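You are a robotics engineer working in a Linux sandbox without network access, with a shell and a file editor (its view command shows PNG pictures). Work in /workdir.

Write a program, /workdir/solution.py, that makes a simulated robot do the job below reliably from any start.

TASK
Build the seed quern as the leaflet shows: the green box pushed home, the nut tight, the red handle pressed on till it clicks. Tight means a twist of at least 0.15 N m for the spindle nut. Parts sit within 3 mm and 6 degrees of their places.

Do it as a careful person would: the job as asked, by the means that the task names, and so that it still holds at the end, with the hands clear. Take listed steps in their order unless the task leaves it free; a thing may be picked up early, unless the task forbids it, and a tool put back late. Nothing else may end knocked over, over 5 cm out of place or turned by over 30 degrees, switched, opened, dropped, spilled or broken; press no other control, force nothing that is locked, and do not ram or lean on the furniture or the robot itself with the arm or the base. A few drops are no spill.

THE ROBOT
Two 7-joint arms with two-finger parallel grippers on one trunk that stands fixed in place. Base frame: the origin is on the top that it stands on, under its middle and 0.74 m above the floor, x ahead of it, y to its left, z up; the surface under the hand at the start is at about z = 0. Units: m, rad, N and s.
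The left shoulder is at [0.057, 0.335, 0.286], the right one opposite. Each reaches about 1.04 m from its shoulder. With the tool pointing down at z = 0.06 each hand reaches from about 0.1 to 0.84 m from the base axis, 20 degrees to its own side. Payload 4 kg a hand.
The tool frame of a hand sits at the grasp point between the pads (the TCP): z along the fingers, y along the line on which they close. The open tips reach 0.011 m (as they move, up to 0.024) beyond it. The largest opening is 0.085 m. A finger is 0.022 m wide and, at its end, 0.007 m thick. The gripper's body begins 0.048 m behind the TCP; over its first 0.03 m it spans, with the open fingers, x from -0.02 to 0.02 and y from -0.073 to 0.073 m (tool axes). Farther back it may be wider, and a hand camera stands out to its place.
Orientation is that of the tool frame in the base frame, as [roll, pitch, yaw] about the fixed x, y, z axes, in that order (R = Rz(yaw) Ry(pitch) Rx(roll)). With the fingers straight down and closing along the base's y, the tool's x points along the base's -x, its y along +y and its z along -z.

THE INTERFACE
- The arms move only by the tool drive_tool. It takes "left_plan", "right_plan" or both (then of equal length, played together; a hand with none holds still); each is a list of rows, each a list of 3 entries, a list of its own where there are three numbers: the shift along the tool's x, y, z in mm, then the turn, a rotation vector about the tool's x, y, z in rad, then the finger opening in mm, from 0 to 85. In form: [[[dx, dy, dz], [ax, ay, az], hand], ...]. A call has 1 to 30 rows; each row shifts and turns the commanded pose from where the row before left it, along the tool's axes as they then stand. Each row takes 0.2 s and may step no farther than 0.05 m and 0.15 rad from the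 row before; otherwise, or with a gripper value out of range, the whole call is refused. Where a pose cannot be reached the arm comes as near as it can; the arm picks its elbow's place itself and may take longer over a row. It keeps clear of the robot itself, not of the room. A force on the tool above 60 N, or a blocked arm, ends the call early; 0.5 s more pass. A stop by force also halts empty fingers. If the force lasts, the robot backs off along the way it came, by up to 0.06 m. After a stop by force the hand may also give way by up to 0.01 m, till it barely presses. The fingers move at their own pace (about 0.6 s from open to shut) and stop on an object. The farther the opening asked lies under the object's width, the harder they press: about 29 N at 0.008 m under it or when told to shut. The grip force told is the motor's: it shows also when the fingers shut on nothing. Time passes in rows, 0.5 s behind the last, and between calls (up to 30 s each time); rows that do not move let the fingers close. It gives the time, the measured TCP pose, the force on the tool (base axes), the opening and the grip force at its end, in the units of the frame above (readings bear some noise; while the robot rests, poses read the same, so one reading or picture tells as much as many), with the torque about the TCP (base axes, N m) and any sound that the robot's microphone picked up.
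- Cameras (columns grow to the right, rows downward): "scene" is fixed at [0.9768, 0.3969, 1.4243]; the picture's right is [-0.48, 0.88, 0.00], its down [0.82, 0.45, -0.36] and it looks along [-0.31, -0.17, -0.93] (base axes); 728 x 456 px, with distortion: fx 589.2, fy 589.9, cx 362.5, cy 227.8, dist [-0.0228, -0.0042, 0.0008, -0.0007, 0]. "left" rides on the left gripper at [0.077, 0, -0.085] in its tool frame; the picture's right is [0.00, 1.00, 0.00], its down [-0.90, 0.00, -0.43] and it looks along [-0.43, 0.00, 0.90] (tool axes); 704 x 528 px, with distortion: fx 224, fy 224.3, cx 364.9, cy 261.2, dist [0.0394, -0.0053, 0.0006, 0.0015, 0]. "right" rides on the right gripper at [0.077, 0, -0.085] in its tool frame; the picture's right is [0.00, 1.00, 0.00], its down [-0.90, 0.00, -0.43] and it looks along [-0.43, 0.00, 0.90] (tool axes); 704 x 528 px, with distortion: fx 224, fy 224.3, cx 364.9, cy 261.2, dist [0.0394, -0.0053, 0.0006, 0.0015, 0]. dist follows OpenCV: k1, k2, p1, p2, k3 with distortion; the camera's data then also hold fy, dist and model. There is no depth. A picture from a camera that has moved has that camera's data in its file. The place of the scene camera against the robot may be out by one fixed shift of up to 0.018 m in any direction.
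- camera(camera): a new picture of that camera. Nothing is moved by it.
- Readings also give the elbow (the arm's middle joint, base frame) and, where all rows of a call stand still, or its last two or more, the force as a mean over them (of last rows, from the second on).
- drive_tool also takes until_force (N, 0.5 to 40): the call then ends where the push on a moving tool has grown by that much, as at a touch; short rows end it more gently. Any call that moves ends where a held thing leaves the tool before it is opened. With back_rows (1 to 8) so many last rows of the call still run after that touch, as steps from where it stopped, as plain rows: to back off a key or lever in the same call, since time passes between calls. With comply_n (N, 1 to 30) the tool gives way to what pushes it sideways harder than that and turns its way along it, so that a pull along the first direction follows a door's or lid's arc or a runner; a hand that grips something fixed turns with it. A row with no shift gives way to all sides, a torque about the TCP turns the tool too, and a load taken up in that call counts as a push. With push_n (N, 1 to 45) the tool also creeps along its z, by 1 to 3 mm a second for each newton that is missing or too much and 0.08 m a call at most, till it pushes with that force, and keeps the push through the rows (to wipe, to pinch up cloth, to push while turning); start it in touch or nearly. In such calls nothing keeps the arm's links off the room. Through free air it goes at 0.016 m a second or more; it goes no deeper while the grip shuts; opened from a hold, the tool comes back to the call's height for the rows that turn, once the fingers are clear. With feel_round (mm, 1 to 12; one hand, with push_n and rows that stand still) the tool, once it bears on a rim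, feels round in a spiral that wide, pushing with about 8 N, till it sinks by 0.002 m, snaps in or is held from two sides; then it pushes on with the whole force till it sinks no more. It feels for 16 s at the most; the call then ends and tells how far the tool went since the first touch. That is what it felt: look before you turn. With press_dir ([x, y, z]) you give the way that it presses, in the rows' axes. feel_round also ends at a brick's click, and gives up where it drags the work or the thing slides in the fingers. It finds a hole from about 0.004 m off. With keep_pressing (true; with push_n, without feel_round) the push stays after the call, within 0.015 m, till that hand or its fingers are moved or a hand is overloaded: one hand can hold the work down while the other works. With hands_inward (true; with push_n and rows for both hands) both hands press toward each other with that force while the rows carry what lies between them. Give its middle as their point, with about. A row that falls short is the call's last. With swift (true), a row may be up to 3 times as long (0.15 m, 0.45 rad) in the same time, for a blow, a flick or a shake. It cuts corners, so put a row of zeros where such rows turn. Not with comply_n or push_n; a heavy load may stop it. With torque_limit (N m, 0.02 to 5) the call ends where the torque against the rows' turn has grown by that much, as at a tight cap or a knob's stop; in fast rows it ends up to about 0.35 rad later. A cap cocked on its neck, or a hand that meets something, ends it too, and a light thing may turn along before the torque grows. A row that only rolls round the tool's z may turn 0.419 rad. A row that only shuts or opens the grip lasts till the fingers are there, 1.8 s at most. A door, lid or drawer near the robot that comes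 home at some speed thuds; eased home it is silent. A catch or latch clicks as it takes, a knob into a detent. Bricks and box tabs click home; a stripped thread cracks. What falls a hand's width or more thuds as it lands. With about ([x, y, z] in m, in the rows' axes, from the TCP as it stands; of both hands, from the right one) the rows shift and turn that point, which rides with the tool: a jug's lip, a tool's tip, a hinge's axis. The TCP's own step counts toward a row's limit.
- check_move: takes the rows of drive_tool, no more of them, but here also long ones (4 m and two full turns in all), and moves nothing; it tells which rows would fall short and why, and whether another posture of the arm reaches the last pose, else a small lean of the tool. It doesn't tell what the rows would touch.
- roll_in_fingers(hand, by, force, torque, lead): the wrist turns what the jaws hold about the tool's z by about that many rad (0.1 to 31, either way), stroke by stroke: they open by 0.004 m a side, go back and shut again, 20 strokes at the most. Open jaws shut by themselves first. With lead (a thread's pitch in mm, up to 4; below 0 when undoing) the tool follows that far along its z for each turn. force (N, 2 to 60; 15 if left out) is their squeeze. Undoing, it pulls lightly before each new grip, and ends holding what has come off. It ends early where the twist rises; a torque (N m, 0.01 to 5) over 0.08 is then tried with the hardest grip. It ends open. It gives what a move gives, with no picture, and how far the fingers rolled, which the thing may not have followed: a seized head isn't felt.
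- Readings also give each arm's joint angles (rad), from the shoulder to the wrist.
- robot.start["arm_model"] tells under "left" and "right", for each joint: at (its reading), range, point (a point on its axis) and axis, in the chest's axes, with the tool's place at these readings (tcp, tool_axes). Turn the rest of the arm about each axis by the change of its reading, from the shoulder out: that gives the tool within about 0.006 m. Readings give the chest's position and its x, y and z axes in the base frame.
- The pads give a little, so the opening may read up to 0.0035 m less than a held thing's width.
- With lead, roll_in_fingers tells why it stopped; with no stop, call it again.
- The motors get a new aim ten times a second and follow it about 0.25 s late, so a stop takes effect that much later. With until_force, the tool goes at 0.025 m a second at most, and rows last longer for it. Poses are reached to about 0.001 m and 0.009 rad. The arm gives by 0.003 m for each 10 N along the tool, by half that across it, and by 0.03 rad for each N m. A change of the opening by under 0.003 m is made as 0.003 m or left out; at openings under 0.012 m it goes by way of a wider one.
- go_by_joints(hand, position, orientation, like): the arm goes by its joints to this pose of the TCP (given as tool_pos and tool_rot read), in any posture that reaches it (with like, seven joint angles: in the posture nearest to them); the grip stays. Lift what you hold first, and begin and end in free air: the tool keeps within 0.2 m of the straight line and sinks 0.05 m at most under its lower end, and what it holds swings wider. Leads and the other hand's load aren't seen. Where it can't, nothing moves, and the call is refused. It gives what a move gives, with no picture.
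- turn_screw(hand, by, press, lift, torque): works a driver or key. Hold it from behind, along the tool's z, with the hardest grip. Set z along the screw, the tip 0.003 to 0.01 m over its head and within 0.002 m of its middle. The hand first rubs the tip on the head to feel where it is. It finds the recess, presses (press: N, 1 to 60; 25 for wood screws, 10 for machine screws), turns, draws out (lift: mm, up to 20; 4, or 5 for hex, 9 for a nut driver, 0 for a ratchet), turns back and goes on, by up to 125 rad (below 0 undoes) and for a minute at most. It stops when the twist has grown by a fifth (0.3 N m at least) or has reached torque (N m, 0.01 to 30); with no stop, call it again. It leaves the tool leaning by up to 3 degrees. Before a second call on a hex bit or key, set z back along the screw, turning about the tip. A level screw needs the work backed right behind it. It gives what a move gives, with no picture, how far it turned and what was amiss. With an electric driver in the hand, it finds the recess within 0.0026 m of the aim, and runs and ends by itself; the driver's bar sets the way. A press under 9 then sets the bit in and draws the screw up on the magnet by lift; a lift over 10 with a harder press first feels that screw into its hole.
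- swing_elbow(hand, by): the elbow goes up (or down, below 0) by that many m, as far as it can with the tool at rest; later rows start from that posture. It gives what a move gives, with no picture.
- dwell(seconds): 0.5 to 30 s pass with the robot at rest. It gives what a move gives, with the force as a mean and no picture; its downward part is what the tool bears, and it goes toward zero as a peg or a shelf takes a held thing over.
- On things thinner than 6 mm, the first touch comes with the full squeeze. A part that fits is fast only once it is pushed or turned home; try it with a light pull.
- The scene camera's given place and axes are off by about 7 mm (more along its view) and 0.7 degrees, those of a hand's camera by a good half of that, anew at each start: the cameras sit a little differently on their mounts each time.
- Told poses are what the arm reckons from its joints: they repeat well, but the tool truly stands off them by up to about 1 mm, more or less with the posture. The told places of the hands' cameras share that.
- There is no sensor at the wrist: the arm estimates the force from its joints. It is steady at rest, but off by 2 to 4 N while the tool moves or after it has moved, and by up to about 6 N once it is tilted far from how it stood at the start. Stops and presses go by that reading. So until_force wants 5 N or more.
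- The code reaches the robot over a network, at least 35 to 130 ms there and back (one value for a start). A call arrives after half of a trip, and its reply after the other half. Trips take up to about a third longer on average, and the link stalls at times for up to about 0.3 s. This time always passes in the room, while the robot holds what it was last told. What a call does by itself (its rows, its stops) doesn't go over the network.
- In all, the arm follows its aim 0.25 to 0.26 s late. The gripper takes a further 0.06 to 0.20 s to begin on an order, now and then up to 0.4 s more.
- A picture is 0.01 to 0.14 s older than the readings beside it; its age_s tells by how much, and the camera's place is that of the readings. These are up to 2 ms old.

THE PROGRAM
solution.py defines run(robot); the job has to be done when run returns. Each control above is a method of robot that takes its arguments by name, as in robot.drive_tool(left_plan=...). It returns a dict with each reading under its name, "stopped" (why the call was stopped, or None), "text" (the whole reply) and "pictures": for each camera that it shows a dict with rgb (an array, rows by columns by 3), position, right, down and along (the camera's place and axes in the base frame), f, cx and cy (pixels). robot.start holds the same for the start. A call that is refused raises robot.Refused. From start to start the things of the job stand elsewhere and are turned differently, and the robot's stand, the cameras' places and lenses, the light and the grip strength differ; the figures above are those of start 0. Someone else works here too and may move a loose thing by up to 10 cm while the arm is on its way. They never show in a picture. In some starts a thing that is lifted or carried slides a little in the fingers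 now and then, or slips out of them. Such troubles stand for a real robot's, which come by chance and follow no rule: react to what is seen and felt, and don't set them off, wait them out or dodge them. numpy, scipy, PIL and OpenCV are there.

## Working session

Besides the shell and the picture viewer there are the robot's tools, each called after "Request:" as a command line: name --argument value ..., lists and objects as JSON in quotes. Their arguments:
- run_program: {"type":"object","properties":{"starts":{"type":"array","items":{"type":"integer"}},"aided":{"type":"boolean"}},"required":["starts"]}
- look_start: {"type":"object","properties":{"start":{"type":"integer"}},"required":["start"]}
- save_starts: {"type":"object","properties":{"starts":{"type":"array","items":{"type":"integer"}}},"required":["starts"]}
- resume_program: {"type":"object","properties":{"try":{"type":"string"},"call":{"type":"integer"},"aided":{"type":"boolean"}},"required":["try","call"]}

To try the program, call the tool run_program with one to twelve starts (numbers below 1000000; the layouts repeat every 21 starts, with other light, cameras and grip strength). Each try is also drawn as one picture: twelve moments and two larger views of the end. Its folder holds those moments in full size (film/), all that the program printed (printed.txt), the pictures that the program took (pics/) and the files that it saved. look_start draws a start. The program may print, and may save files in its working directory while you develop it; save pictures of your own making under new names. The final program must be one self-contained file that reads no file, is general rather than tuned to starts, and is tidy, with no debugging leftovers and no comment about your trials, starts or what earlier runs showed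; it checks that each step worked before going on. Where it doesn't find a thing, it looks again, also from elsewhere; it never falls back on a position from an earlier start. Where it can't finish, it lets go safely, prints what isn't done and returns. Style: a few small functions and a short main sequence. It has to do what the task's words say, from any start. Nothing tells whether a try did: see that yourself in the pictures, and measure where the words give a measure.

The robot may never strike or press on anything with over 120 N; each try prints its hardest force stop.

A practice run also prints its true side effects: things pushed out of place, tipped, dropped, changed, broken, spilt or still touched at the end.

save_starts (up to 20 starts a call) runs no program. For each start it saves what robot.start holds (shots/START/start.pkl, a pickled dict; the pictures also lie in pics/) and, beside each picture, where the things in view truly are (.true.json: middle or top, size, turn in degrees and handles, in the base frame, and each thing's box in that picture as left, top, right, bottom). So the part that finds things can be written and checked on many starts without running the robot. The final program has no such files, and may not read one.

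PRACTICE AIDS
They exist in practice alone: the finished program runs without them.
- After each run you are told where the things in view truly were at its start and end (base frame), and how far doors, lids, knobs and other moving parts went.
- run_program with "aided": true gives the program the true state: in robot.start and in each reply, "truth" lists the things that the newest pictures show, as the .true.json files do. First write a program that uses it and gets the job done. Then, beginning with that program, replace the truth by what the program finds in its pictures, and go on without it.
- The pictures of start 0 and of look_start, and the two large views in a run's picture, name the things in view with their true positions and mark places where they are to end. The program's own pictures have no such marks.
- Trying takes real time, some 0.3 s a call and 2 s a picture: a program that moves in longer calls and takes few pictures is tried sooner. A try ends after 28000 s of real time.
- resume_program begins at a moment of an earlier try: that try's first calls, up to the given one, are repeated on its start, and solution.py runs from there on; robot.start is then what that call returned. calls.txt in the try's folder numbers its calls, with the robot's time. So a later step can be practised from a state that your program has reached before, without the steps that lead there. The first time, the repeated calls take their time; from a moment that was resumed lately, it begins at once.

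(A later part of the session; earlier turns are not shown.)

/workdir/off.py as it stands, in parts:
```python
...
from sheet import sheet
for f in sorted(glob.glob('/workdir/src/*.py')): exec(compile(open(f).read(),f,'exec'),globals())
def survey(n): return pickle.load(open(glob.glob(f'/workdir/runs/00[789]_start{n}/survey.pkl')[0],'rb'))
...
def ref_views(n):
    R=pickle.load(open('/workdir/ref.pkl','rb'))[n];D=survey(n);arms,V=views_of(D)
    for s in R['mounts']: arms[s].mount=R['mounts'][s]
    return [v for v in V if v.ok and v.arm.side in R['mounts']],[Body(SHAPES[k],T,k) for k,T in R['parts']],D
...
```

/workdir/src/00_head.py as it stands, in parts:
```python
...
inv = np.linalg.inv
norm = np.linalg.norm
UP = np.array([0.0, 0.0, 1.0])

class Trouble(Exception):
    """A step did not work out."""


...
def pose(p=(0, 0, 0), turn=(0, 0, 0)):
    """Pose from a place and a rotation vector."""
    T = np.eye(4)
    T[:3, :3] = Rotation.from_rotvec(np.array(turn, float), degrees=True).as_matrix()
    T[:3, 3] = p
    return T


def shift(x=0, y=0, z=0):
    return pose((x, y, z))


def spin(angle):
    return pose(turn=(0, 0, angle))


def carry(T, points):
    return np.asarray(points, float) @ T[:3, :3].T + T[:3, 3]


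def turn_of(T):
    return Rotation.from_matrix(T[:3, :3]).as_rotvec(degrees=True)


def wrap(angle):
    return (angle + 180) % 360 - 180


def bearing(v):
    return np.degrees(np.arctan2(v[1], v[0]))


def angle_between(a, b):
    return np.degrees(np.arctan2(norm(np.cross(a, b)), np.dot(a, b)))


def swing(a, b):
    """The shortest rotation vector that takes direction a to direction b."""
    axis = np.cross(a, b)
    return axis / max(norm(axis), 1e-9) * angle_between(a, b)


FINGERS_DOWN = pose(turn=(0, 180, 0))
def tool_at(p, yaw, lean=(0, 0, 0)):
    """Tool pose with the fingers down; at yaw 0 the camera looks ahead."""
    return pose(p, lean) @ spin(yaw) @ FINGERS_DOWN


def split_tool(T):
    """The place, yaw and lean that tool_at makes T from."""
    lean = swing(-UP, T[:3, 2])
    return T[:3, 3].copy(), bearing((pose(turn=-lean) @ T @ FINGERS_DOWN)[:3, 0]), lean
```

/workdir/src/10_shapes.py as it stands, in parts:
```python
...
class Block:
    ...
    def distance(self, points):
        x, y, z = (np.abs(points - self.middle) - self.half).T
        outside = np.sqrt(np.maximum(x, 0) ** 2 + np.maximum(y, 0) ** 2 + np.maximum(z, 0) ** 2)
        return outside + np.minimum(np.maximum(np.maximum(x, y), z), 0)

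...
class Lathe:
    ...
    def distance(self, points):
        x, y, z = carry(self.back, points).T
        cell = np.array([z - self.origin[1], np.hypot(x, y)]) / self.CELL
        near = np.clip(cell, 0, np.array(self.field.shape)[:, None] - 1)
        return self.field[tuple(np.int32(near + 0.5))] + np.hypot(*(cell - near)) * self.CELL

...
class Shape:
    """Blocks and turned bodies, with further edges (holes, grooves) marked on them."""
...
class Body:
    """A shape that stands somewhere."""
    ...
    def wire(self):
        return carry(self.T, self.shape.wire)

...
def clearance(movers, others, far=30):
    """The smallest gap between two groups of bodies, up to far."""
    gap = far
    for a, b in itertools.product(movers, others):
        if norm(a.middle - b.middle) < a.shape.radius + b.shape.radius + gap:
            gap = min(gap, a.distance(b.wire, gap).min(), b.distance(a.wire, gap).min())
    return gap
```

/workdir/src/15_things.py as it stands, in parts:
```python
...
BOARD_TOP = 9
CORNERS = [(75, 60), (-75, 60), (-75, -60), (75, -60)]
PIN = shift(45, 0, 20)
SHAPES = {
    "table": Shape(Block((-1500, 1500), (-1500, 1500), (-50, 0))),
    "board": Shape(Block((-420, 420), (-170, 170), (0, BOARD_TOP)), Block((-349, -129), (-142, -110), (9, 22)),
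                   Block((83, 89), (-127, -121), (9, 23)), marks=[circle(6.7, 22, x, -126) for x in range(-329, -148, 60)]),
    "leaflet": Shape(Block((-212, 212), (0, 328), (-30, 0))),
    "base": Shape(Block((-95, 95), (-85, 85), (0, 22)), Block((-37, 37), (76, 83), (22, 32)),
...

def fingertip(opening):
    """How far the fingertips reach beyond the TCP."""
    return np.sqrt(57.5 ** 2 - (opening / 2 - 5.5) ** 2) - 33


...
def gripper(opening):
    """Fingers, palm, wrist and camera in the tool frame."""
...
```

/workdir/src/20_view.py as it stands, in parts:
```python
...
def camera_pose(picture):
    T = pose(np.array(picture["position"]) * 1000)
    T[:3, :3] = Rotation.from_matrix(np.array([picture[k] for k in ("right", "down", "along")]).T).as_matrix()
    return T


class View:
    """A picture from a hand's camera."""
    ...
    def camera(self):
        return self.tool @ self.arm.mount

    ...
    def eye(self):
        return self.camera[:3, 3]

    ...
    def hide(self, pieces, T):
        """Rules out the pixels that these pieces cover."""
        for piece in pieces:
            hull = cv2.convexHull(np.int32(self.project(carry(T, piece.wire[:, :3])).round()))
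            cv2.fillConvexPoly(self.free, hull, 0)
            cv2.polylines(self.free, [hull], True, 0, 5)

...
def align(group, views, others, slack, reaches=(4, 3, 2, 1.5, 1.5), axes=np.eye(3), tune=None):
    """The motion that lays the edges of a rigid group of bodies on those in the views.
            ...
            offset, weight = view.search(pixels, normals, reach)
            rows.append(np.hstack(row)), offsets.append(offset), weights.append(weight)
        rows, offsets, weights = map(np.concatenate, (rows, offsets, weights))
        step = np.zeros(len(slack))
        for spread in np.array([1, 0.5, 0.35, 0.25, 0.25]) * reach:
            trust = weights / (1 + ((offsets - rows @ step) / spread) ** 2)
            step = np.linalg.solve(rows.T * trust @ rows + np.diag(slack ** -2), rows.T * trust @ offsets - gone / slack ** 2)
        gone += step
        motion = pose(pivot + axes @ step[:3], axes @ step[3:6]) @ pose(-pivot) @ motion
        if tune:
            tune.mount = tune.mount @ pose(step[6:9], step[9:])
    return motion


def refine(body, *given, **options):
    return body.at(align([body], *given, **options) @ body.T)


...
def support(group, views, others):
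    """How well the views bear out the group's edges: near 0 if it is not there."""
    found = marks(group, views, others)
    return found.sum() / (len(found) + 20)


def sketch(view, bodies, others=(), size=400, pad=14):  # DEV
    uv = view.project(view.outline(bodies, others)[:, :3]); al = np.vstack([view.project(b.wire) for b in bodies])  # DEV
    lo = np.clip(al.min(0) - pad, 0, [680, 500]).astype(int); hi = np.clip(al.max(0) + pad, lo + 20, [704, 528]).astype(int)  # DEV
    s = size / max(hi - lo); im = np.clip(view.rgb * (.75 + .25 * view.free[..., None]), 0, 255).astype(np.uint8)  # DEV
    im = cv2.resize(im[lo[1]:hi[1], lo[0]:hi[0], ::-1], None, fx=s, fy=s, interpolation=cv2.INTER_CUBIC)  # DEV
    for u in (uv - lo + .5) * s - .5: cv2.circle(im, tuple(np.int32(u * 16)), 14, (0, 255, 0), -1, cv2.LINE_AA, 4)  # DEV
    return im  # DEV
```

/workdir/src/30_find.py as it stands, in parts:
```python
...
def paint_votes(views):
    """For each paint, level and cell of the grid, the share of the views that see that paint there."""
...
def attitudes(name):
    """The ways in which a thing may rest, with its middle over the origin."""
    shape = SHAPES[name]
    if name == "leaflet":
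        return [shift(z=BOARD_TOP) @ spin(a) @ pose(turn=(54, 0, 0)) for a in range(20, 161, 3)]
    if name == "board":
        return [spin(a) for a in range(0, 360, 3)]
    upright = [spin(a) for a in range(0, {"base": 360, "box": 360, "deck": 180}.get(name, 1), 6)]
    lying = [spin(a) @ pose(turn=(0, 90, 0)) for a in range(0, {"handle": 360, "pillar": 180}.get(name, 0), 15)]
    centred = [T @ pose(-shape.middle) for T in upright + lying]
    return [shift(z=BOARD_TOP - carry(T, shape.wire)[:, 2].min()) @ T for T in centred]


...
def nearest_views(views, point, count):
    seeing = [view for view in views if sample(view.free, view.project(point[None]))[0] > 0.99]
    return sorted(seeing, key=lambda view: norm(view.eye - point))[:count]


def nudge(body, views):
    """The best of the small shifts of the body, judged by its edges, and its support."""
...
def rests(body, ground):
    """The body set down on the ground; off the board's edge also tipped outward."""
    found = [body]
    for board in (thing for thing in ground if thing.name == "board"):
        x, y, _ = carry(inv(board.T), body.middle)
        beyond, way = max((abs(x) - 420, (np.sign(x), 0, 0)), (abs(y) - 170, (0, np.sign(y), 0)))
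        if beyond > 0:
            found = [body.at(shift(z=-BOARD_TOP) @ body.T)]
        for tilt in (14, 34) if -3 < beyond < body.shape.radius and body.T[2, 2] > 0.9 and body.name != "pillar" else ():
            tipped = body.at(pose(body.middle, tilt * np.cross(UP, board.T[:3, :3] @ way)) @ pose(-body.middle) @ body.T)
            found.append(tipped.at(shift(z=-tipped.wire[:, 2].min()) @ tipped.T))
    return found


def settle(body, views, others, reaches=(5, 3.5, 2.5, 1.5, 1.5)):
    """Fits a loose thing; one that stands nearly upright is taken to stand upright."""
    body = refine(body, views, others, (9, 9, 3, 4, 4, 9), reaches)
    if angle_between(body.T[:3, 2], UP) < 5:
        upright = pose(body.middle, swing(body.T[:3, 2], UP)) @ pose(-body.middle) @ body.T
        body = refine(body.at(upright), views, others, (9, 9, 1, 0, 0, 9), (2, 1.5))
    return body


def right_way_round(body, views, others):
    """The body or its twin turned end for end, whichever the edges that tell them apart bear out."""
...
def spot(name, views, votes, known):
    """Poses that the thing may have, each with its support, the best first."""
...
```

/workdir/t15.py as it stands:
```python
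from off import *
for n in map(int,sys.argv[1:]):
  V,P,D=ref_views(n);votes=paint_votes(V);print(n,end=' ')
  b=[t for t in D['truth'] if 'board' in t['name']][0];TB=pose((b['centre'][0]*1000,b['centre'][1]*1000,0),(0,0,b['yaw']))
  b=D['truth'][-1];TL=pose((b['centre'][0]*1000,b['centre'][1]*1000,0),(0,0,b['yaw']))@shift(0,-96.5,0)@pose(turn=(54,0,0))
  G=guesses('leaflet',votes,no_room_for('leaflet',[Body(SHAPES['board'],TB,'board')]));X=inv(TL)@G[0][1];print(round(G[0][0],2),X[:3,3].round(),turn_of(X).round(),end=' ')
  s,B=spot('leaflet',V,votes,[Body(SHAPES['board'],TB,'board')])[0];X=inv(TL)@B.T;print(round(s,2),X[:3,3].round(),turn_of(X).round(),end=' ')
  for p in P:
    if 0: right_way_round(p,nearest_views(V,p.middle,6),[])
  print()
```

```bash
cd /workdir && sed -i 's/(0, 328), (-30, 0)/(0, 322), (-3, 0)/' src/15_things.py && sed -i 's/turn=(54, 0, 0)/turn=(55, 0, 0)/' src/30_find.py && sed -i "s/b=D\['truth'\]\[-1\]/b=[t for t in D['truth'] if 'leaflet' in t['name']][0]/" t15.py t13.py && (python3 t15.py 24 25 28 21 22 23 26 29 30 > v/o1.txt &  python3 t15.py 32 34 35 36 37 38 39 41 33 > v/o2.txt; wait); cat v/o1.txt v/o2.txt
```

```text
24 0.23 [2. 7. 6.] [1. 2. 1.] 0.8 [-1. -1. -5.] [6. 1. 0.] 
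25 0.21 [2. 9. 3.] [ 1. -1. -1.] 0.78 [ 1.  1. -3.] [ 2.  0. -0.] 
28 0.21 [-3. 12. -2.] [ 1. -2. -1.] 0.78 [ 0.  3. -2.] [-1.  3. -1.] 
21 0.25 [1. 5. 8.] [1. 2. 1.] 0.79 [ 2. -0. -5.] [ 5. -0. -0.] 
22 0.24 [1. 7. 6.] [1. 2. 1.] 0.79 [ 2. -1. -9.] [ 4.  1. -1.] 
23 0.22 [-1.  6.  7.] [1. 2. 1.] 0.78 [ 0. -1. -8.] [ 4.  1. -0.] 
26 0.24 [5. 6. 6.] [1. 2. 1.] 0.76 [  1.  -2. -10.] [5. 1. 0.] 
29 0.22 [4. 9. 2.] [ 1. -0. -0.] 0.78 [ -1.  -3. -13.] [ 4. -0.  0.] 
30 0.22 [ 1. 10.  1.] [1. 2. 2.] 0.78 [-2.  1. -4.] [ 3. -0.  0.] 
32 0.24 [-3.  4. 10.] [ 1. -1. -1.] 0.81 [ -0.  -1. -10.] [ 6. -0. -0.] 
34 0.23 [ 3.  4. 10.] [1. 0. 0.] 0.72 [-0.  3. -1.] [ 2. -0.  1.] 
35 0.23 [3. 6. 8.] [1. 2. 1.] 0.81 [ -0.  -2. -10.] [6. 0. 0.] 
36 0.23 [-2.  8.  4.] [ 1. -0. -0.] 0.78 [ 2. -1. -7.] [ 4.  1. -0.] 
37 0.23 [5. 7. 6.] [1. 2. 1.] 0.77 [-2. -1. -8.] [ 2. -1.  0.] 
38 0.24 [4. 6. 6.] [1. 2. 2.] 0.77 [  2.  -2. -10.] [ 2.  0. -0.] 
39 0.22 [-1.  9.  3.] [ 1. -0. -0.] 0.79 [ -2.  -4. -17.] [ 4. -0. -0.] 
41 0.23 [-0.  9.  2.] [ 1. -0. -0.] 0.77 [  0.  -5. -12.] [ 5. -0. -0.] 
33 0.2 [-1. 10.  1.] [ 1. -1. -1.] 0.77 [-1.  3. -0.] [ 1.  1. -1.] 
```

```bash
cd /workdir && sed -i 's/(0, 322), (-3, 0)/(0, 308), (-3, 0)/' src/15_things.py && sed -i 's/turn=(55, 0, 0)/turn=(59, 0, 0)/' src/30_find.py && python3 - <<'E'
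s=open('src/00_head.py').read()
s=s.replace('''class Trouble(Exception):
    """A step did not work out."""
''','''class Trouble(Exception):
    """A step did not work out."""
''')
s=s.replace('''def swing(a, b):''','''def unit(v):
    return np.asarray(v) / max(norm(v), 1e-9)


def swing(a, b):''').replace('''    axis = np.cross(a, b)
    return axis / max(norm(axis), 1e-9) * angle_between(a, b)
''','''    return unit(np.cross(a, b)) * angle_between(a, b)


def turned_about(point, turn):
    return pose(point, turn) @ pose(-np.asarray(point))
''')
open('src/00_head.py','w').write(s)
s=open('src/20_view.py').read()
s=s.replace("motion = pose(pivot + axes @ step[:3], axes @ step[3:6]) @ pose(-pivot) @ motion","motion = pose(axes @ step[:3]) @ turned_about(pivot, axes @ step[3:6]) @ motion")
open('src/20_view.py','w').write(s)
s=open('src/30_find.py').read()
s=s.replace("pose(body.middle, tilt * np.cross(UP, board.T[:3, :3] @ way)) @ pose(-body.middle)","turned_about(body.middle, tilt * np.cross(UP, board.T[:3, :3] @ way))")
s=s.replace("pose(body.middle, swing(body.T[:3, 2], UP)) @ pose(-body.middle)","turned_about(body.middle, swing(body.T[:3, 2], UP))")
open('src/30_find.py','w').write(s)
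s=open('src/15_things.py').read()
s=s.replace('''    "table": Shape(Block((-1500, 1500), (-1500, 1500), (-50, 0))),
''','')
s=s.replace('''

def fingertip(''','''TABLE = Body(Shape(Block((-1500, 1500), (-1500, 1500), (-50, 0))), np.eye(4), "table")

# Ways to take each part, the best first: the point between the pads, the width there, how far the fingertips
# go past that point, and the part's axis along which the fingers close (None: across its z axis).
GRIPS = {
    "pillar": [((0, 0, 50), 22, 12, None)],
    "lying pillar": [((0, 0, z), 22, 8, None) for z in (27, 45, 20, 52, 36)] + [((0, 0, 36), 72, 7, 2)],
    "deck": [((0, 0, 45), 14, 15, None)],
    "box": [((0, -58, 24), 58, 10, 0), ((0, 0, 26), 58, 8, 0), ((27.5, 0, 24), 3, 10, 0), ((-27.5, 0, 24), 3, 10, 0)],
    "bed stone": [((0, 0, 40), 26, 12, None)],
    "runner": [((0, 0, 27), 48, 4.5, None)],
    "nut": [((0, 0, 7), 30, 4, None)],
    "hopper": [((0, 0, 43), 68, 13, None)],
    "handle": [((0, 0, 58), 18, 10, None)],
    "lying handle": [((0, 0, z), 18, 6, None) for z in (24, 14, 32, 44, 54)] + [((0, 0, 34), 68, 6, 2)],
}


def lying(part):
    return part.name in ("pillar", "handle") and abs(part.T[2, 2]) < 0.7


def fingertip(''')
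open('src/15_things.py','w').write(s)
E
cat > src/50_arm.py <<'E'


# ---------------------------------------------------------------- arms

class Arm:
    def __init__(self, robot, side):
        self.robot, self.side = robot, side
        self.sign = 1 if side == "left" else -1
        self.shoulder = np.array([58.0, 335 * self.sign, 286])
        self.rest = tool_at((450, 380 * self.sign, 290), 180)
        self.opening, self.yaw = 85.0, 0.0
        self.held, self.grip, self.width = None, None, None
        self.read(robot.start)
        self.aim = self.tool.copy()
        self.mount = inv(self.tool) @ camera_pose(robot.start["pictures"][side])

    def read(self, reply):
        self.tool = pose(np.array(reply[self.side + "_tool_pos"]) * 1000)
        self.tool[:3, :3] = Rotation.from_euler("xyz", reply[self.side + "_tool_rot"]).as_matrix()
        self.yaw += wrap(split_tool(self.tool)[1] - self.yaw)
        self.gap = reply[self.side + "_finger_gap"] * 1000
        self.reply = reply
        if self.held:
            self.held.T = self.tool @ self.grip
            if self.gap < self.width - 4.5:
                name, self.held = self.held.name, None
                raise Trouble(f"the {name} slipped out of the fingers")

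    def reset(self):
        """Goes to the rest pose in the usual posture."""
        angles = Rotation.from_matrix(self.rest[:3, :3]).as_euler("xyz")
        self.read(self.robot.go_by_joints(hand=self.side, position=(self.rest[:3, 3] / 1000).tolist(),
                                          orientation=angles.tolist(), like=[0, 0.35, 0, 1.5, 0, 1.3, 0]))
        self.aim, self.yaw = self.tool.copy(), 180.0 * self.sign

    def easy_yaw(self, p):
        """The yaw at which the wrist is in the middle of its range."""
        return 180 * self.sign + 1.1 * bearing(p - self.shoulder)

    def reaches(self, T):
        """Whether the wrist can be where this tool pose needs it, and bend as far, with the elbow up."""
        wrist = carry(T, (0, 0, -310)) - self.shoulder
        span = norm(wrist)
        if not 260 < span < 724:
            return False
        along = (span ** 2 + 421 ** 2 - 314 ** 2) / (2 * span)
        elbow = along * unit(wrist) + np.sqrt(421 ** 2 - along ** 2) * unit(UP - wrist[2] * wrist / span ** 2)
        return angle_between(wrist - elbow, T[:3, 2]) < 113

    def ease(self, T):
        """The pose, leant toward the shoulder as far as the reach calls for."""
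        p = T[:3, 3]
        way = unit(np.cross(UP, self.shoulder - p))
        leant = (turned_about(p, lean * way) @ T for lean in range(0, 41, 4))
        return next((T for T in leant if self.reaches(T)), T)

    def strain(self, T):
        """How awkward the pose is."""
        p, yaw, lean = split_tool(T)
        twist = abs(wrap(yaw - self.easy_yaw(p)))
        return norm(lean) / 5 + twist / 60 + max(twist - 120, 0) / 15

    def bodies(self, T):
        """The hand and what it holds, with the tool at T."""
        return [Body(gripper(round(self.gap)), T)] + ([self.held.at(T @ self.grip)] if self.held else [])

    def path(self, start, goal, step):
        """Evenly spaced poses up to the goal, turning the way the wrist can."""
        (p0, yaw0, lean0), (p1, yaw1, lean1) = split_tool(start), split_tool(goal)
        yaw0 = self.yaw + wrap(yaw0 - self.yaw)
        yaw1, easy = yaw0 + wrap(yaw1 - yaw0), self.easy_yaw(p1)
        if abs(yaw1 - easy) > 185 and abs(yaw1 - yaw0) > 10:
            yaw1 = easy + wrap(yaw1 - easy)
        n = int(max(norm(p1 - p0) / step, (abs(yaw1 - yaw0) + norm(lean1 - lean0)) / 8)) + 1
        return [tool_at(p0 + t * (p1 - p0), yaw0 + t * (yaw1 - yaw0), lean0 + t * (lean1 - lean0))
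                for t in np.arange(1, n + 1) / n]

    def follow(self, poses, **options):
        """Drives through the poses; tells whether the arm got to the last one."""
        for first in range(0, len(poses), 30):
            rows = []
            for T in poses[first:first + 30]:
                step, self.aim = inv(self.aim) @ T, T
                rows.append([step[:3, 3].tolist(), np.radians(turn_of(step)).tolist(), float(self.opening)])
            try:
                self.read(self.robot.drive_tool(**{self.side + "_plan": rows}, **options))
            finally:
                miss = inv(self.aim) @ self.tool
                short = self.reply["stopped"] or norm(miss[:3, 3]) > 5 or norm(turn_of(miss)) > 2.5
                self.aim = self.tool.copy() if short else self.aim @ pose(0.4 * miss[:3, 3], 0.4 * turn_of(miss))
            if short:
                log("short", self.side, self.reply["stopped"], miss[:3, 3].round(1), turn_of(miss).round(1), self.reply[self.side + "_joint angles"])  # DEV
                return False
        return True

    def move(self, goal, step=40, **options):
        return self.follow(self.path(self.aim, goal, step) + [goal], **options)

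    def feel(self, goal, force=8, step=3):
        """Moves slowly; tells whether it got there without meeting that force."""
        return self.move(goal, step, until_force=force)

    def fingers(self, opening):
        self.opening = float(np.clip(opening, 0, 85))
        self.follow([self.aim])

    def hold(self, part, width):
        """Shuts the fingers on the part, which they centre between them."""
        self.fingers(width - 10)
        if not -4.5 < self.gap - width < 3:
            self.fingers(width + 12)
            raise Trouble(f"the fingers missed the {part.name}")
        self.held, self.grip, self.width = part, inv(self.tool) @ part.T, width

    def release(self, room=12):
        self.held = None
        self.fingers(self.width + room)

    def look(self):
        view = View(self.robot.camera(camera=self.side)["pictures"][self.side], self)
        note_view(view)  # DEV
        return view
E
cat > src/60_bench.py <<'E'


# ---------------------------------------------------------------- the workplace

SAFE_HEIGHT = 100
OVERVIEW = [(470, 100, 270), (560, 200, 180), (520, 300, 90), (450, 330, 0)]
LOOSE_PARTS = ["deck", "box", "runner", "bed stone", "hopper", "handle"] + ["pillar"] * 4 + ["nut"]


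class Bench:
    """The arms and all that is known about the things around them."""

    def __init__(self, robot):
        self.arms = [Arm(robot, "left"), Arm(robot, "right")]
        self.board, self.ground, self.fixed = None, [TABLE], []
        self.built, self.loose = [], []

    def things(self, *but):
        return [thing for thing in self.fixed + self.built + self.loose if thing not in but]

    def named(self, name):
        return next(thing for thing in self.loose + self.built if thing.name == name)

    def other(self, arm):
        return self.arms[arm is self.arms[0]]

    def arm_for(self, point):
        return min(self.arms, key=lambda arm: norm(arm.shoulder - point))

    def travel(self, arm, goal, alone=True):
        """Goes up, over and down to the goal; unless told otherwise the other arm gets out of the way first."""
        other = self.other(arm)
        if alone and norm(other.tool[:3, 3] - other.rest[:3, 3]) > 20:
            self.travel(other, other.rest, alone=False)
        obstacles = self.things(arm.held)
        for height in range(120, 381, 20):
            up, over = (arm.ease(shift(z=max(height - T[2, 3], 0)) @ T) for T in (arm.aim, goal))
            across = [arm.ease(T) for T in arm.path(up, over, 40)]
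            passing = [arm.bodies(T) for T in [up] + across]
            if all(min(body.wire[:, 2].min() for body in hand) > SAFE_HEIGHT - 10 and clearance(hand, obstacles) > 18
                   for hand in passing):
                break
        route = arm.path(arm.aim, up, 30) + across + arm.path(over, goal, 30) + [goal]
        if not arm.follow(smooth(arm, route)):
            raise Trouble(f"the {arm.side} arm did not get where it was sent")

    def look_from(self, arm, T):
        self.travel(arm, T)
        return arm.look()

    def viewpoint(self, arm, point, yaw, height):
        """A tool pose that shows the point from about that yaw, raised till the hand is clear."""
        poses = (arm.ease(tool_at((*point[:2], z), yaw)) for z in range(int(height), 400, 15))
        return next(T for T in poses if clearance(arm.bodies(T), self.things()) > 20)


def smooth(arm, route):
    """The route without needless stops and with no step longer than a row may be."""
    poses = [arm.aim]
    for T in route[:-1]:
        step = inv(poses[-1]) @ T
        count = int(np.ceil(max(norm(step[:3, 3]) / 48, norm(turn_of(step)) / 8.4) - 0.001))
        poses += [poses[-1] @ pose(step[:3, 3] * k / count, turn_of(step) * k / count) for k in range(1, count + 1)]
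    return poses[1:] + [route[-1]] * 2


def overview(bench, offset=(0, 0, 0)):
    """Pictures of the whole workplace from both hands."""
    return [bench.look_from(arm, arm.ease(pose(offset) @ tool_at((x, y * arm.sign, 290), yaw * arm.sign)))
            for arm in bench.arms for x, y, yaw in OVERVIEW]


def calibrate(bench, arm, base, far_view):
    """Corrects the place of the arm's camera by pictures of the base from three sides."""
    views = [far_view]
    for turn, height in ((90, 165), (0, 130), (-90, 130)):
        yaw = arm.easy_yaw(base.middle) + turn * arm.sign
        views.append(bench.look_from(arm, bench.viewpoint(arm, carry(pose(base.middle, (0, 0, yaw)), (35, 0, 0)), yaw, height)))
    mount = arm.mount
    fitted = refine(base, views, [], (9, 9, 0, 0, 0, 5), (16, 12, 9, 6, 4, 3, 2, 1.5, 1.5), tune=arm)
    log("calibrated", arm.side, fitted, [round(support([fitted], [v], []), 2) for v in views], (inv(mount) @ arm.mount)[:3, 3].round(1))  # DEV
    if min(support([fitted], [view], []) for view in views[1:]) < 0.55:
        arm.mount = mount
        raise Trouble("the base is not where it seemed to be")
    base.T = fitted.T
    return views[1:]


def only(name, views, votes, known):
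    merit, body = next(iter(spot(name, views, votes, known)), (0, None))
    if merit < 0.35:
        raise Trouble(f"the {name} is not to be seen")
    return right_way_round(body, nearest_views(views, body.middle, 6), [])


def survey(bench, offset):
    """Finds the board, the leaflet and the base, calibrates the cameras, and finds the loose parts."""
    bench.fixed, bench.built, bench.loose = [], [], []
    views = overview(bench, offset)
    votes = paint_votes(views)
    board = only("board", views, votes, [])
    bench.fixed = [only("leaflet", views, votes, [board])]
    base = only("base", views, votes, [board])
    base.T = pose((*base.T[:2, 3], BOARD_TOP), (0, 0, bearing(base.T[:, 0])))
    for arm in bench.arms[::-1]:
        views += calibrate(bench, arm, base, next(view for view in views if view.arm is arm))
    bench.board, bench.built = settle(board, views, []), [base]
    bench.ground = [TABLE, Body(Shape(board.shape.pieces[0]), bench.board.T)]
    bench.fixed = [settle(bench.fixed[0], views, []), Body(Shape(*board.shape.pieces[1:]), bench.board.T, "rack")]
    parts = [Body(SHAPES[name], None, name) for name in LOOSE_PARTS]
    locate(bench, parts, views)
    log("board", bench.board, *bench.fixed)  # DEV


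def locate(bench, parts, views=None):
    """Finds these loose parts, looking again and from elsewhere as long as one is missing."""
    parts = list(parts)
    bench.loose = [part for part in bench.loose if part not in parts]
    for offset in [(0, 0, 0), (70, 50, -60), (-10, -60, -30)]:
        views = views or overview(bench, offset)
        votes = paint_votes(views)
        for name in dict.fromkeys(part.name for part in parts):
            wanted = [part for part in parts if part.name == name]
            doubts = 0
            for merit, body in spot(name, views, votes, [bench.board] + bench.things()):
                if not wanted or merit < 0.12 or doubts > 3:
                    break
                if any(thing.distance(body.middle[None])[0] < 6 for thing in bench.things()):
                    continue
                body = right_way_round(body, nearest_views(views, body.middle, 6), bench.things())
                log("spotted", round(merit, 2), body)  # DEV
                if merit > SURE.get(name, 0.45) or examine(bench, bench.arm_for(body.middle), body):
                    wanted[0].T = body.T
                    bench.loose.append(wanted[0])
                    parts.remove(wanted.pop(0))
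                else:
                    doubts += 1
        if not parts:
            return
        views = None
    bench.loose += [part for part in parts if part.T is not None]
    raise Trouble(f"the {parts[0].name} is not to be found")


SURE = {"pillar": 0.4, "handle": 0.35, "nut": 0.6}


def examine(bench, arm, part):
    """Measures a loose part from two sides; gives the views, or nothing if it is not there."""
    middle, others = part.middle, bench.things(part)
    height = max(part.wire[:, 2].max() + 45, 60 + part.shape.radius, SAFE_HEIGHT + 20)
    easy = arm.easy_yaw(middle)
    yaws = sorted((easy - 50, easy + 50), key=lambda yaw: abs(yaw - arm.yaw))
    views = [bench.look_from(arm, bench.viewpoint(arm, middle, yaw, height)) for yaw in yaws]
    seen = settle(nudge(part, views)[1], views, others)
    seen = right_way_round(seen, views, others)
    merits = [support([seen], [view], others) for view in views]
    log("examined", np.round(merits, 2), seen, "moved", (seen.middle - part.middle).round(1))  # DEV
    show(views, [seen], others)  # DEV
    if np.mean(merits) < 0.6 * SURE.get(part.name, 0.6) + 0.03 or min(merits) < 0.12:
        return []
    part.T = seen.T
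    return views


def sight_quern(bench, arm, views):
    """Brings the place of what is built so far up to date."""
    others = [thing for thing in bench.things(*bench.built) if thing is not arm.held]
    motion = align(bench.built, views, others, (5, 5, 1, 0, 0, 2), (6, 4, 3, 2, 1.5, 1.5))
    moved = [part.at(motion @ part.T) for part in bench.built]
    merit = support(moved, views, others)
    log("quern", round(merit, 2), (moved[0].middle - bench.built[0].middle).round(1), turn_of(motion)[2].round(2))  # DEV
    show(views[-1:], moved, others)  # DEV
    if merit < 0.3:
        raise Trouble("the quern is not where it was")
    for part, now in zip(bench.built, moved):
        part.T = now.T


def sight_held(arm):
    """Measures how the part sits in the fingers; gives the view, with the part ruled out."""
    view, part = arm.look(), arm.held
    fits = [refine(part.at(arm.tool @ shift(z=slide) @ arm.grip), [view], [], (2, 0.5, 2, 0.3, 2, 2), (6, 4, 3, 2, 1.5, 1.5), arm.tool[:3, :3])
            for slide in (0,)]
    seen = max(fits, key=lambda fit: support([fit], [view], []))
    log("held", part.name, round(support([seen], [view], []), 2), "moved", (arm.tool[:3, :3].T @ (seen.middle - part.middle)).round(1), turn_of(inv(arm.tool) @ seen.T @ inv(arm.grip)).round(1), "gap", round(arm.gap, 1))  # DEV
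    show([view], [seen], [])  # DEV
    part.T, arm.grip = seen.T, inv(arm.tool) @ seen.T
    view.hide(part.shape.pieces, part.T)
    return view
E
cat > src/70_grasp.py <<'E'


# ---------------------------------------------------------------- taking and setting down

def grasps(arm, part):
    """Tool poses at which the fingers would shut on the part, as (cost, pose, width)."""
    R = part.T[:3, :3]
    level = unit(np.cross(R[:, 2], UP)) if abs(R[2, 2]) < 0.999 else R[:, 0]
    for rank, (point, width, depth, axis) in enumerate(GRIPS["lying " * lying(part) + part.name]):
        across = [pose(turn=a * R[:, 2])[:3, :3] @ level for a in range(0, 360, 12)]
        for closing in across if axis is None else (R[:, axis], -R[:, axis]):
            for lean in (0, -8, 8, -16, 16, -24, 24) if abs(closing[2]) < 0.3 else ():
                ahead = pose(turn=lean * closing)[:3, :3] @ unit(closing * closing[2] - UP)
                T = pose(carry(part.T, point))
                T[:3, :3] = np.c_[np.cross(closing, ahead), closing, ahead]
                for short in (0, 2.5, 5):
                    if depth - short >= 1.5:
                        yield 2 * rank + short + arm.strain(T), T @ shift(z=depth - short - fingertip(width)), width


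def room_to_grasp(bench, part, T, width, things):
    """The opening with which the hand best gets to T, and the gap that it then keeps from other things."""
    shut = [Body(gripper(min(width + 5, 85)), T)]
    if clearance(shut, bench.ground + [part], 3) < 1.6:
        return 0, -1
    best = 0, -1
    for opening in (min(width + extra, 85) for extra in (24, 14, 8)):
        way = [Body(gripper(opening), T @ shift(z=-back)) for back in (0, 12, 25, 45, 70)]
        best = max(best, (opening, clearance(way + shut, things, 8)), key=lambda option: option[1])
        if best[1] > 5:
            break
    return best


def best_grasp(bench, arm, part, onward, things=None):
    """The cheapest grasp as (cost, pose, width, opening), or None; onward prices what follows from a grip."""
    things, best = things or bench.things(part), None
    for cost, T, width in sorted(grasps(arm, part), key=lambda grasp: grasp[0]):
        if best and cost > best[0] - 1:
            break
        if not (arm.reaches(T) and arm.reaches(shift(z=60) @ T)):
            continue
        opening, gap = room_to_grasp(bench, part, T, width, things)
        cost += 12 / gap - 1.5 + onward(inv(T) @ part.T, width) if gap > 1.2 else np.inf
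        if cost < (best[0] if best else np.inf):
            best = cost, T, width, opening
    return best


def best_placing(bench, arm, part, grip, width, places):
    """The cheapest of the places for a part held with this grip, as (cost, place)."""
    things = bench.things(part) + bench.ground
    for cost, place in sorted(((arm.strain(place @ inv(grip)), place) for place in places), key=lambda option: option[0]):
        T = place @ inv(grip)
        if arm.reaches(T) and arm.reaches(shift(z=90) @ T):
            hands = [Body(gripper(min(width + extra, 85)), shift(z=up) @ T) for extra, up in ((0, 0), (12, 0), (12, 25))]
            if clearance(hands, things, 3) > 2:
                return cost, place
    return np.inf, None


def approach(bench, arm, part):
    """Makes sure where a loose part is, and that its neighbours are where they were; gives the views."""
    for _ in range(3):
        views = examine(bench, arm, part)
        if views:
            return views
        locate(bench, [part])
    raise Trouble(f"the {part.name} does not stay where it was seen")


def take(bench, arm, part, grasp, views):
    """Checks the part from just above it, grasps it and lifts it."""
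    _, T, width, arm.opening = grasp
    grip, others = inv(T) @ part.T, bench.things(part)
    back = next(back for back in range(20, 200, 5) if fingertip(arm.opening) - back + 10 < carry(grip, part.shape.wire)[:, 2].min())
    view = bench.look_from(arm, T @ shift(z=-back))
    seen = refine(settle(part, views + [view], others, (3, 2, 1.5)), [view], others, (1, 1, 0, 0, 0, 0.5), (2, 1.5))
    log("take", arm.side, round(support([seen], [view], others), 2), (seen.middle - part.middle).round(1), "opening", arm.opening, "cost", round(grasp[0], 1), Body(None, T, "tool"))  # DEV
    show([view], [seen], others)  # DEV
    if support([seen], [view], others) < 0.2:
        raise Trouble(f"the {part.name} has been moved")
    part.T = seen.T
    T = pose(seen.middle - carry(T @ grip, part.shape.middle)) @ T
    if not arm.feel(T, 8, 5):
        arm.move(T @ shift(z=-back))
        raise Trouble(f"the fingers met something on their way to the {part.name}")
    log("at grasp", (inv(T) @ arm.tool)[:3, 3].round(1))  # DEV
    arm.hold(part, width)
    arm.move(shift(z=30) @ arm.tool, 10)
    sight_held(arm)


def leave(arm, room=12, back=45):
    """Opens the fingers and draws them off the part."""
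    arm.release(room)
    arm.move(arm.aim @ shift(z=-back), 15)


def meeting_pose(arm):
    return pose((480, 0, 230), (-45 * arm.sign, 0, 0)) @ spin(270 * arm.sign) @ FINGERS_DOWN


def price_of_passing(part, grip, width):
    """A lying part can be passed on if its top end, which points away from the camera, stands well out."""
    ends = carry(grip, [(0, 0, 0), (0, 0, 2 * part.shape.middle[2])])
    top = ends[:, 0].argmin() if part.name == "pillar" else 1
    return 0 if width < 30 and ends[top, 0] < {"pillar": -42, "handle": -35}[part.name] else np.inf


def pass_on(bench, giver):
    """Hands a lying pillar or handle to the other hand, which takes it by its top end; gives that arm."""
    taker, part = bench.other(giver), giver.held
    if giver.grip[0, 2] > 0:
        giver.grip = giver.grip @ shift(z=2 * part.shape.middle[2]) @ pose(turn=(180, 0, 0))
    bench.travel(giver, meeting_pose(giver) @ pose(-carry(giver.grip, part.shape.middle)))
    sight_held(giver)
    (point, width, depth, _), axis = GRIPS[part.name][0], meeting_pose(taker)[:3, 2]

    def grasp():
        T = pose(carry(part.T, point), swing(axis, -part.T[:3, 2]))
        T[:3, :3] = T[:3, :3] @ meeting_pose(taker)[:3, :3]
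        return T @ shift(z=depth - fingertip(width))

    taker.opening = width + 24
    bench.travel(taker, grasp() @ shift(z=-90), alone=False)
    views = []
    for back in (60, 25):
        taker.move(grasp() @ shift(z=-back), 15)
        views.append(taker.look())
        hand = giver.bodies(giver.tool)[:1]
        seen = refine(part, views, hand, (3, 3, 3, 1, 1, 1), (8, 6, 4, 3, 2, 1.5, 1.5))
        log("offered", round(support([seen], views, hand), 2), (seen.middle - part.middle).round(1), turn_of(seen.T @ inv(part.T)).round(1))  # DEV
        show(views[-1:], [seen], hand)  # DEV
        part.T = seen.T
    if not taker.feel(grasp(), 8, 5):
        taker.move(grasp() @ shift(z=-90))
        raise Trouble(f"the hands could not pass the {part.name}")
    taker.hold(part, width)
    leave(giver, 20, 110)
    taker.read(giver.reply)
    bench.travel(giver, giver.rest, alone=False)
    return taker


def fetch(bench, part, places):
    """Picks the part up so that it can be brought to one of its places; gives the arm that holds it."""
    arm = bench.arm_for(part.middle)
    views = approach(bench, arm, part)
    if lying(part):
        grasp = best_grasp(bench, arm, part, functools.partial(price_of_passing, part))
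    else:
        grasp = best_grasp(bench, arm, part, lambda grip, width: best_placing(bench, arm, part, grip, width, places())[0])
    if not grasp:
        raise Trouble(f"the {part.name} cannot be grasped")
    must_pass = lying(part)
    take(bench, arm, part, grasp, views)
    return pass_on(bench, arm) if must_pass else arm


def hover(bench, arm, places, rise):
    """Brings the held part to that height over its place and sights both anew; gives the place."""
    part = arm.held
    cost, place = best_placing(bench, arm, part, arm.grip, arm.width, places())
    if place is None:
        raise Trouble(f"the hand cannot bring the {part.name} to its place")
    views, first = [], places()
    number = int(np.argmin([norm(T - place) for T in first]))
    for aside, up in ((55, 30), (0, 8)):
        T = shift(z=rise + up) @ places()[number] @ inv(arm.grip)
        T = pose(-aside * unit(T[:3, 0] * (1, 1, 0))) @ T
        if aside:
            while clearance(arm.bodies(T), bench.things(part)) < 12:
                T = shift(z=10) @ T
            bench.travel(arm, arm.ease(T))
        else:
            arm.follow(arm.path(arm.aim, shift(z=max(arm.aim[2, 3] - T[2, 3], 0)) @ T, 20))
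            arm.move(T, 15)
        views.append(sight_held(arm))
        sight_quern(bench, arm, views)
    return places()[number]


def lower(arm, place, rise, force=8):
    """Lowers the held part onto its place; gives how far above it the part has come to rest."""
    arm.move(shift(z=rise + 3) @ place @ inv(arm.grip), 5)
    log("above", (arm.held.T[:3, 3] - place[:3, 3]).round(1), "tilt", round(angle_between(arm.held.T[:3, 2], place[:3, 2]), 2))  # DEV
    arm.feel(shift(z=-1) @ place @ inv(arm.grip), force)
    log("lowered", (arm.held.T[:3, 3] - place[:3, 3]).round(1), arm.reply[arm.side + "_ft_force"], arm.reply["stopped"])  # DEV
    return arm.held.T[2, 3] - place[2, 3]


def confirm(bench, arm, part, place):
    """Looks whether the part that was let go sits at its place, and if so counts it as built."""
    view = arm.look()
    others = bench.things(part)
    seen = refine(part.at(place), [view], others, (2, 2, 1, 0, 0, 2), (5, 3, 2, 1.5, 1.5))
    merit, off = support([seen], [view], others), seen.T[:3, 3] - place[:3, 3]
    log("confirm", part.name, round(merit, 2), off.round(1), turn_of(inv(place) @ seen.T).round(1))  # DEV
    show([view], [seen], others)  # DEV
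    part.T = seen.T
    if merit < 0.25 or norm(off) > 2.8:
        raise Trouble(f"the {part.name} does not sit at its place")
    bench.loose.remove(part)
    bench.built.append(part)


def install(bench, part, places, rise):
    """Sets a part onto or into one of its places, which it leaves when lifted by rise."""
    arm = fetch(bench, part, places)
    for _ in range(3):
        place = hover(bench, arm, places, rise)
        if lower(arm, place, rise) < 3:
            leave(arm)
            return confirm(bench, arm, part, place)
        arm.move(shift(z=rise + 8) @ place @ inv(arm.grip), 8)
    raise Trouble(f"the {part.name} does not go onto its place")
E
cat > src/80_job.py <<'E'


# ---------------------------------------------------------------- the steps of the leaflet

def all_round(T):
    return [T @ spin(angle) for angle in range(0, 360, 10)]


def upright_at(T, *offset):
    return T @ shift(*offset)


def fit_pillar(bench):
    base = bench.built[0]
    free = [corner for corner in CORNERS
            if all(norm(part.T[:3, 3] - carry(base.T, (*corner, 11))) > 10 for part in bench.built)]
    pillar = min((part for part in bench.loose if part.name == "pillar"), key=lambda part: (lying(part), part.middle[1]))
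    arm = bench.arm_for(pillar.middle)
    arm = bench.other(arm) if lying(pillar) else arm
    corner = min(free, key=lambda corner: norm(carry(base.T, (*corner, 0)) - arm.shoulder))
    install(bench, pillar, lambda: all_round(base.T @ shift(*corner, 11)), 11)


def fit_deck(bench):
    base = bench.built[0]
    install(bench, bench.named("deck"), lambda: [base.T @ shift(z=72) @ spin(angle) for angle in (0, 180)], 11)


def slide_box(bench):
    base, box = bench.built[0], bench.named("box")

    def on_runway(nose, up, pitch=0):
        """The box with its front lower edge at that y of the base, and that far above its top."""
        return base.T @ pose((0, nose, 22 + up), (-pitch, 0, 0)) @ shift(y=-75)

    def entry():
        return [on_runway(-96, 3, 10)]

    arm = fetch(bench, box, lambda: [on_runway(25, 0)])
    hover(bench, arm, entry, 62)
    arm.move(entry()[0] @ inv(arm.grip), 15)
    sight_quern(bench, arm, [sight_held(arm)])
    for goal in (on_runway(-80, 2.5, 10), on_runway(-20, 1.5, 4), on_runway(25, 1), on_runway(25, -0.5)):
        done = arm.feel(goal @ inv(arm.grip), 8, 4)
        log("slid", done, (inv(goal) @ box.T)[:3, 3].round(1), arm.reply[arm.side + "_ft_force"], arm.reply["stopped"])  # DEV
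    leave(arm, 14, 60)
    arm.fingers(0)

    def pushing(nose):
        knob = carry(on_runway(nose, 0), (0, -91, 17))
        T = pose(knob, 12 * base.T[:3, 0]) @ spin(bearing(base.T[:, 1])) @ FINGERS_DOWN
        return T @ shift(-11, 0, -fingertip(0)) if T[:3, 0] @ base.T[:3, 1] > 0 else T @ shift(11, 0, -fingertip(0))

    arm.move(shift(z=arm.aim[2, 3] - pushing(15)[2, 3]) @ pushing(15), 20)
    arm.feel(pushing(15), 8, 5)
    done = arm.feel(pushing(77), 15, 4)
    log("pushed", done, (inv(base.T) @ arm.tool)[:3, 3] - (inv(base.T) @ pushing(76))[:3, 3], arm.reply[arm.side + "_ft_force"], arm.reply["text"])  # DEV
    arm.move(pushing(50), 15)
    arm.opening = 85
    arm.move(shift(z=30) @ pushing(20), 15)
    sight_quern(bench, arm, [arm.look()])
    confirm(bench, arm, box, on_runway(76, 0))


def fit_bed_stone(bench):
    deck = bench.named("deck")
    install(bench, bench.named("bed stone"), lambda: all_round(deck.T @ shift(z=12)), 64)


def fit_runner(bench):
    base, bed = bench.built[0], bench.named("bed stone")
    install(bench, bench.named("runner"), lambda: [pose(carry(bed.T, (0, 0, 18)), turn_of(base.T))], 46)


def screw_nut(bench):
    deck, nut = bench.named("deck"), bench.named("nut")

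    def places():
        return all_round(deck.T @ shift(z=73))

    arm = fetch(bench, nut, places)
    place = hover(bench, arm, places, 4)
    lower(arm, shift(z=-3) @ place, 7, 6)
    checkpoint("nut")  # DEV
    for _ in range(4):
        arm.held = None
        arm.read(arm.robot.roll_in_fingers(hand=arm.side, by=20, lead=1.5, torque=0.25, force=20))
        arm.aim, arm.opening = arm.tool.copy(), arm.gap
        log("rolled", (inv(deck.T) @ arm.tool @ arm.grip)[:3, 3].round(1), arm.reply["text"])  # DEV
        if arm.reply["stopped"] or "twist" in arm.reply["text"]:
            break
    leave(arm)
    confirm(bench, arm, nut, deck.T @ shift(z=65))


def fit_hopper(bench):
    runner = bench.named("runner")
    install(bench, bench.named("hopper"), lambda: all_round(runner.T @ shift(z=20)), 28)


def press_handle(bench):
    runner, handle = bench.named("runner"), bench.named("handle")

    def places():
        return all_round(runner.T @ PIN)

    arm = fetch(bench, handle, places)
    place = hover(bench, arm, places, 46)
    arm.move(shift(z=20) @ place @ inv(arm.grip), 8)
    checkpoint("handle")  # DEV
    for force in (8, 15, 25, 35):
        arm.feel(shift(z=-4) @ place @ inv(arm.grip), force, 2)
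        log("pressed", force, (handle.T[:3, 3] - place[:3, 3]).round(1), arm.reply["text"])  # DEV
        if "click" in arm.reply["text"]:
            break
    leave(arm)
    confirm(bench, arm, handle, place)


STEPS = [fit_pillar] * 4 + [fit_deck, slide_box, fit_bed_stone, fit_runner, screw_nut, fit_hopper, press_handle]


def run(robot):
    robot = dev_start(robot)  # DEV
    bench = Bench(robot)
    DEV["bench"] = bench  # DEV
    try:
        for arm in bench.arms:
            arm.reset()
        survey(bench, (0, 0, 0))
        for step in STEPS:
            log("STEP", step.__name__)  # DEV
            step(bench)
        for arm in bench.arms:
            bench.travel(arm, arm.rest, alone=False)
    except Trouble as trouble:
        print("Not done:", trouble)
    finally:  # DEV
        dev_end()  # DEV
E
cat > src/90_dev.py <<'E'
import pickle, time, os, traceback
DEV = dict(t=0, calls=0, ims=[], views=[], lines=[], live=False)
def _fmt(b):
    if isinstance(b, Body):
        if b.name == "tool":
            p, yaw, lean = split_tool(b.T); return f"<tool {p.round().tolist()} yaw {yaw:.0f} lean {norm(lean):.0f}>"
        return f"<{b.name} {b.T[:3, 3].round(1).tolist()} yaw {bearing(b.T[:, 0]):.1f} tilt {angle_between(b.T[:3, 2], UP):.1f}>"
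    if isinstance(b, np.ndarray): return str([float(x) for x in b.round(2).ravel()]).replace(", ", ",")
    return str(b).replace("np.float64", "").replace("np.float32", "")
def log(*a):
    line = f"{DEV['t']:.0f}/{DEV['calls']} " + " ".join(map(_fmt, a)).replace("\n", " ")
    DEV["lines"].append(line)
    if DEV["live"]:
        with open("log.txt", "a") as f: f.write(line + "\n")
    else: print(line)
def note_view(view):
    view.call = DEV["calls"]; b = DEV.get("bench"); a = view.arm
    DEV["views"].append(dict(call=view.call, side=a.side, tool=view.tool, gap=a.gap, mount=a.mount.copy(), held=(a.held.name, a.grip.copy()) if a.held else None,
                             things=[(t.name, t.T.copy()) for t in b.things()] if b else []))
def show(views, bodies, others):
    if DEV["live"]:
        for v in views:
            im = sketch(v, bodies, others, 320); cv2.putText(im, f"{v.call} {bodies[-1].name}", (2, 12), 0, .45, (0, 255, 255)); cv2.imwrite(f"show/{len(DEV['ims']):03d}_{v.call}.jpg", im); DEV["ims"].append(0)
def checkpoint(name): log("CHECKPOINT", name)
class Spy:
    def __init__(s, r): s.r = r; s.start = r.start; s.Refused = r.Refused
    def __getattr__(s, k):
        f = getattr(s.r, k)
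        def g(**kw):
            DEV["calls"] += 1; out = f(**kw); DEV["t"] = out.get("t", DEV["t"])
            with open("replies.txt", "a") as fh: fh.write(f"{DEV['calls']} {k} { {a: (len(b) if 'plan' in a else b) for a, b in kw.items()} } {out['text']!r}\n")
            if "truth" in out: DEV.setdefault("truth", []).append((DEV["calls"], out["truth"]))
            odd = {a: b for a, b in out.items() if k != "camera" and a not in s.start and a != "truth"}
            if odd: log("ODD", odd)
            return out
        return g
def dev_start(robot):
    DEV["live"] = True; os.makedirs("show", exist_ok=True); DEV["t0"] = time.time(); return Spy(robot)
def dev_end():
    log("END real", round(time.time() - DEV["t0"]), "cpu", round(time.process_time()), traceback.format_exc()[-600:] if "NoneType: None" not in traceback.format_exc() else "")
    pickle.dump(dict(views=DEV["views"], truth=DEV.get("truth")), open("views.pkl", "wb")); print(DEV["lines"][-2][:150])
E
cat > build.py <<'E'
import glob,sys,re
final='final' in sys.argv
t=''
for f in sorted(glob.glob('/workdir/src/*.py')):
    if final and 'dev' in f: continue
    t+=open(f).read()
if final:
    t=''.join(l for l in t.splitlines(True) if not l.rstrip().endswith('# DEV'))
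    t=re.sub(r'\n{4,}','\n\n\n',t).rstrip()+'\n'
compile(t,'solution.py','exec');open('/workdir/solution.py','w').write(t);print(len(t.splitlines()),'lines')
E
sed -i '/^def log/d' off.py; python3 build.py
```

```text
1324 lines
```

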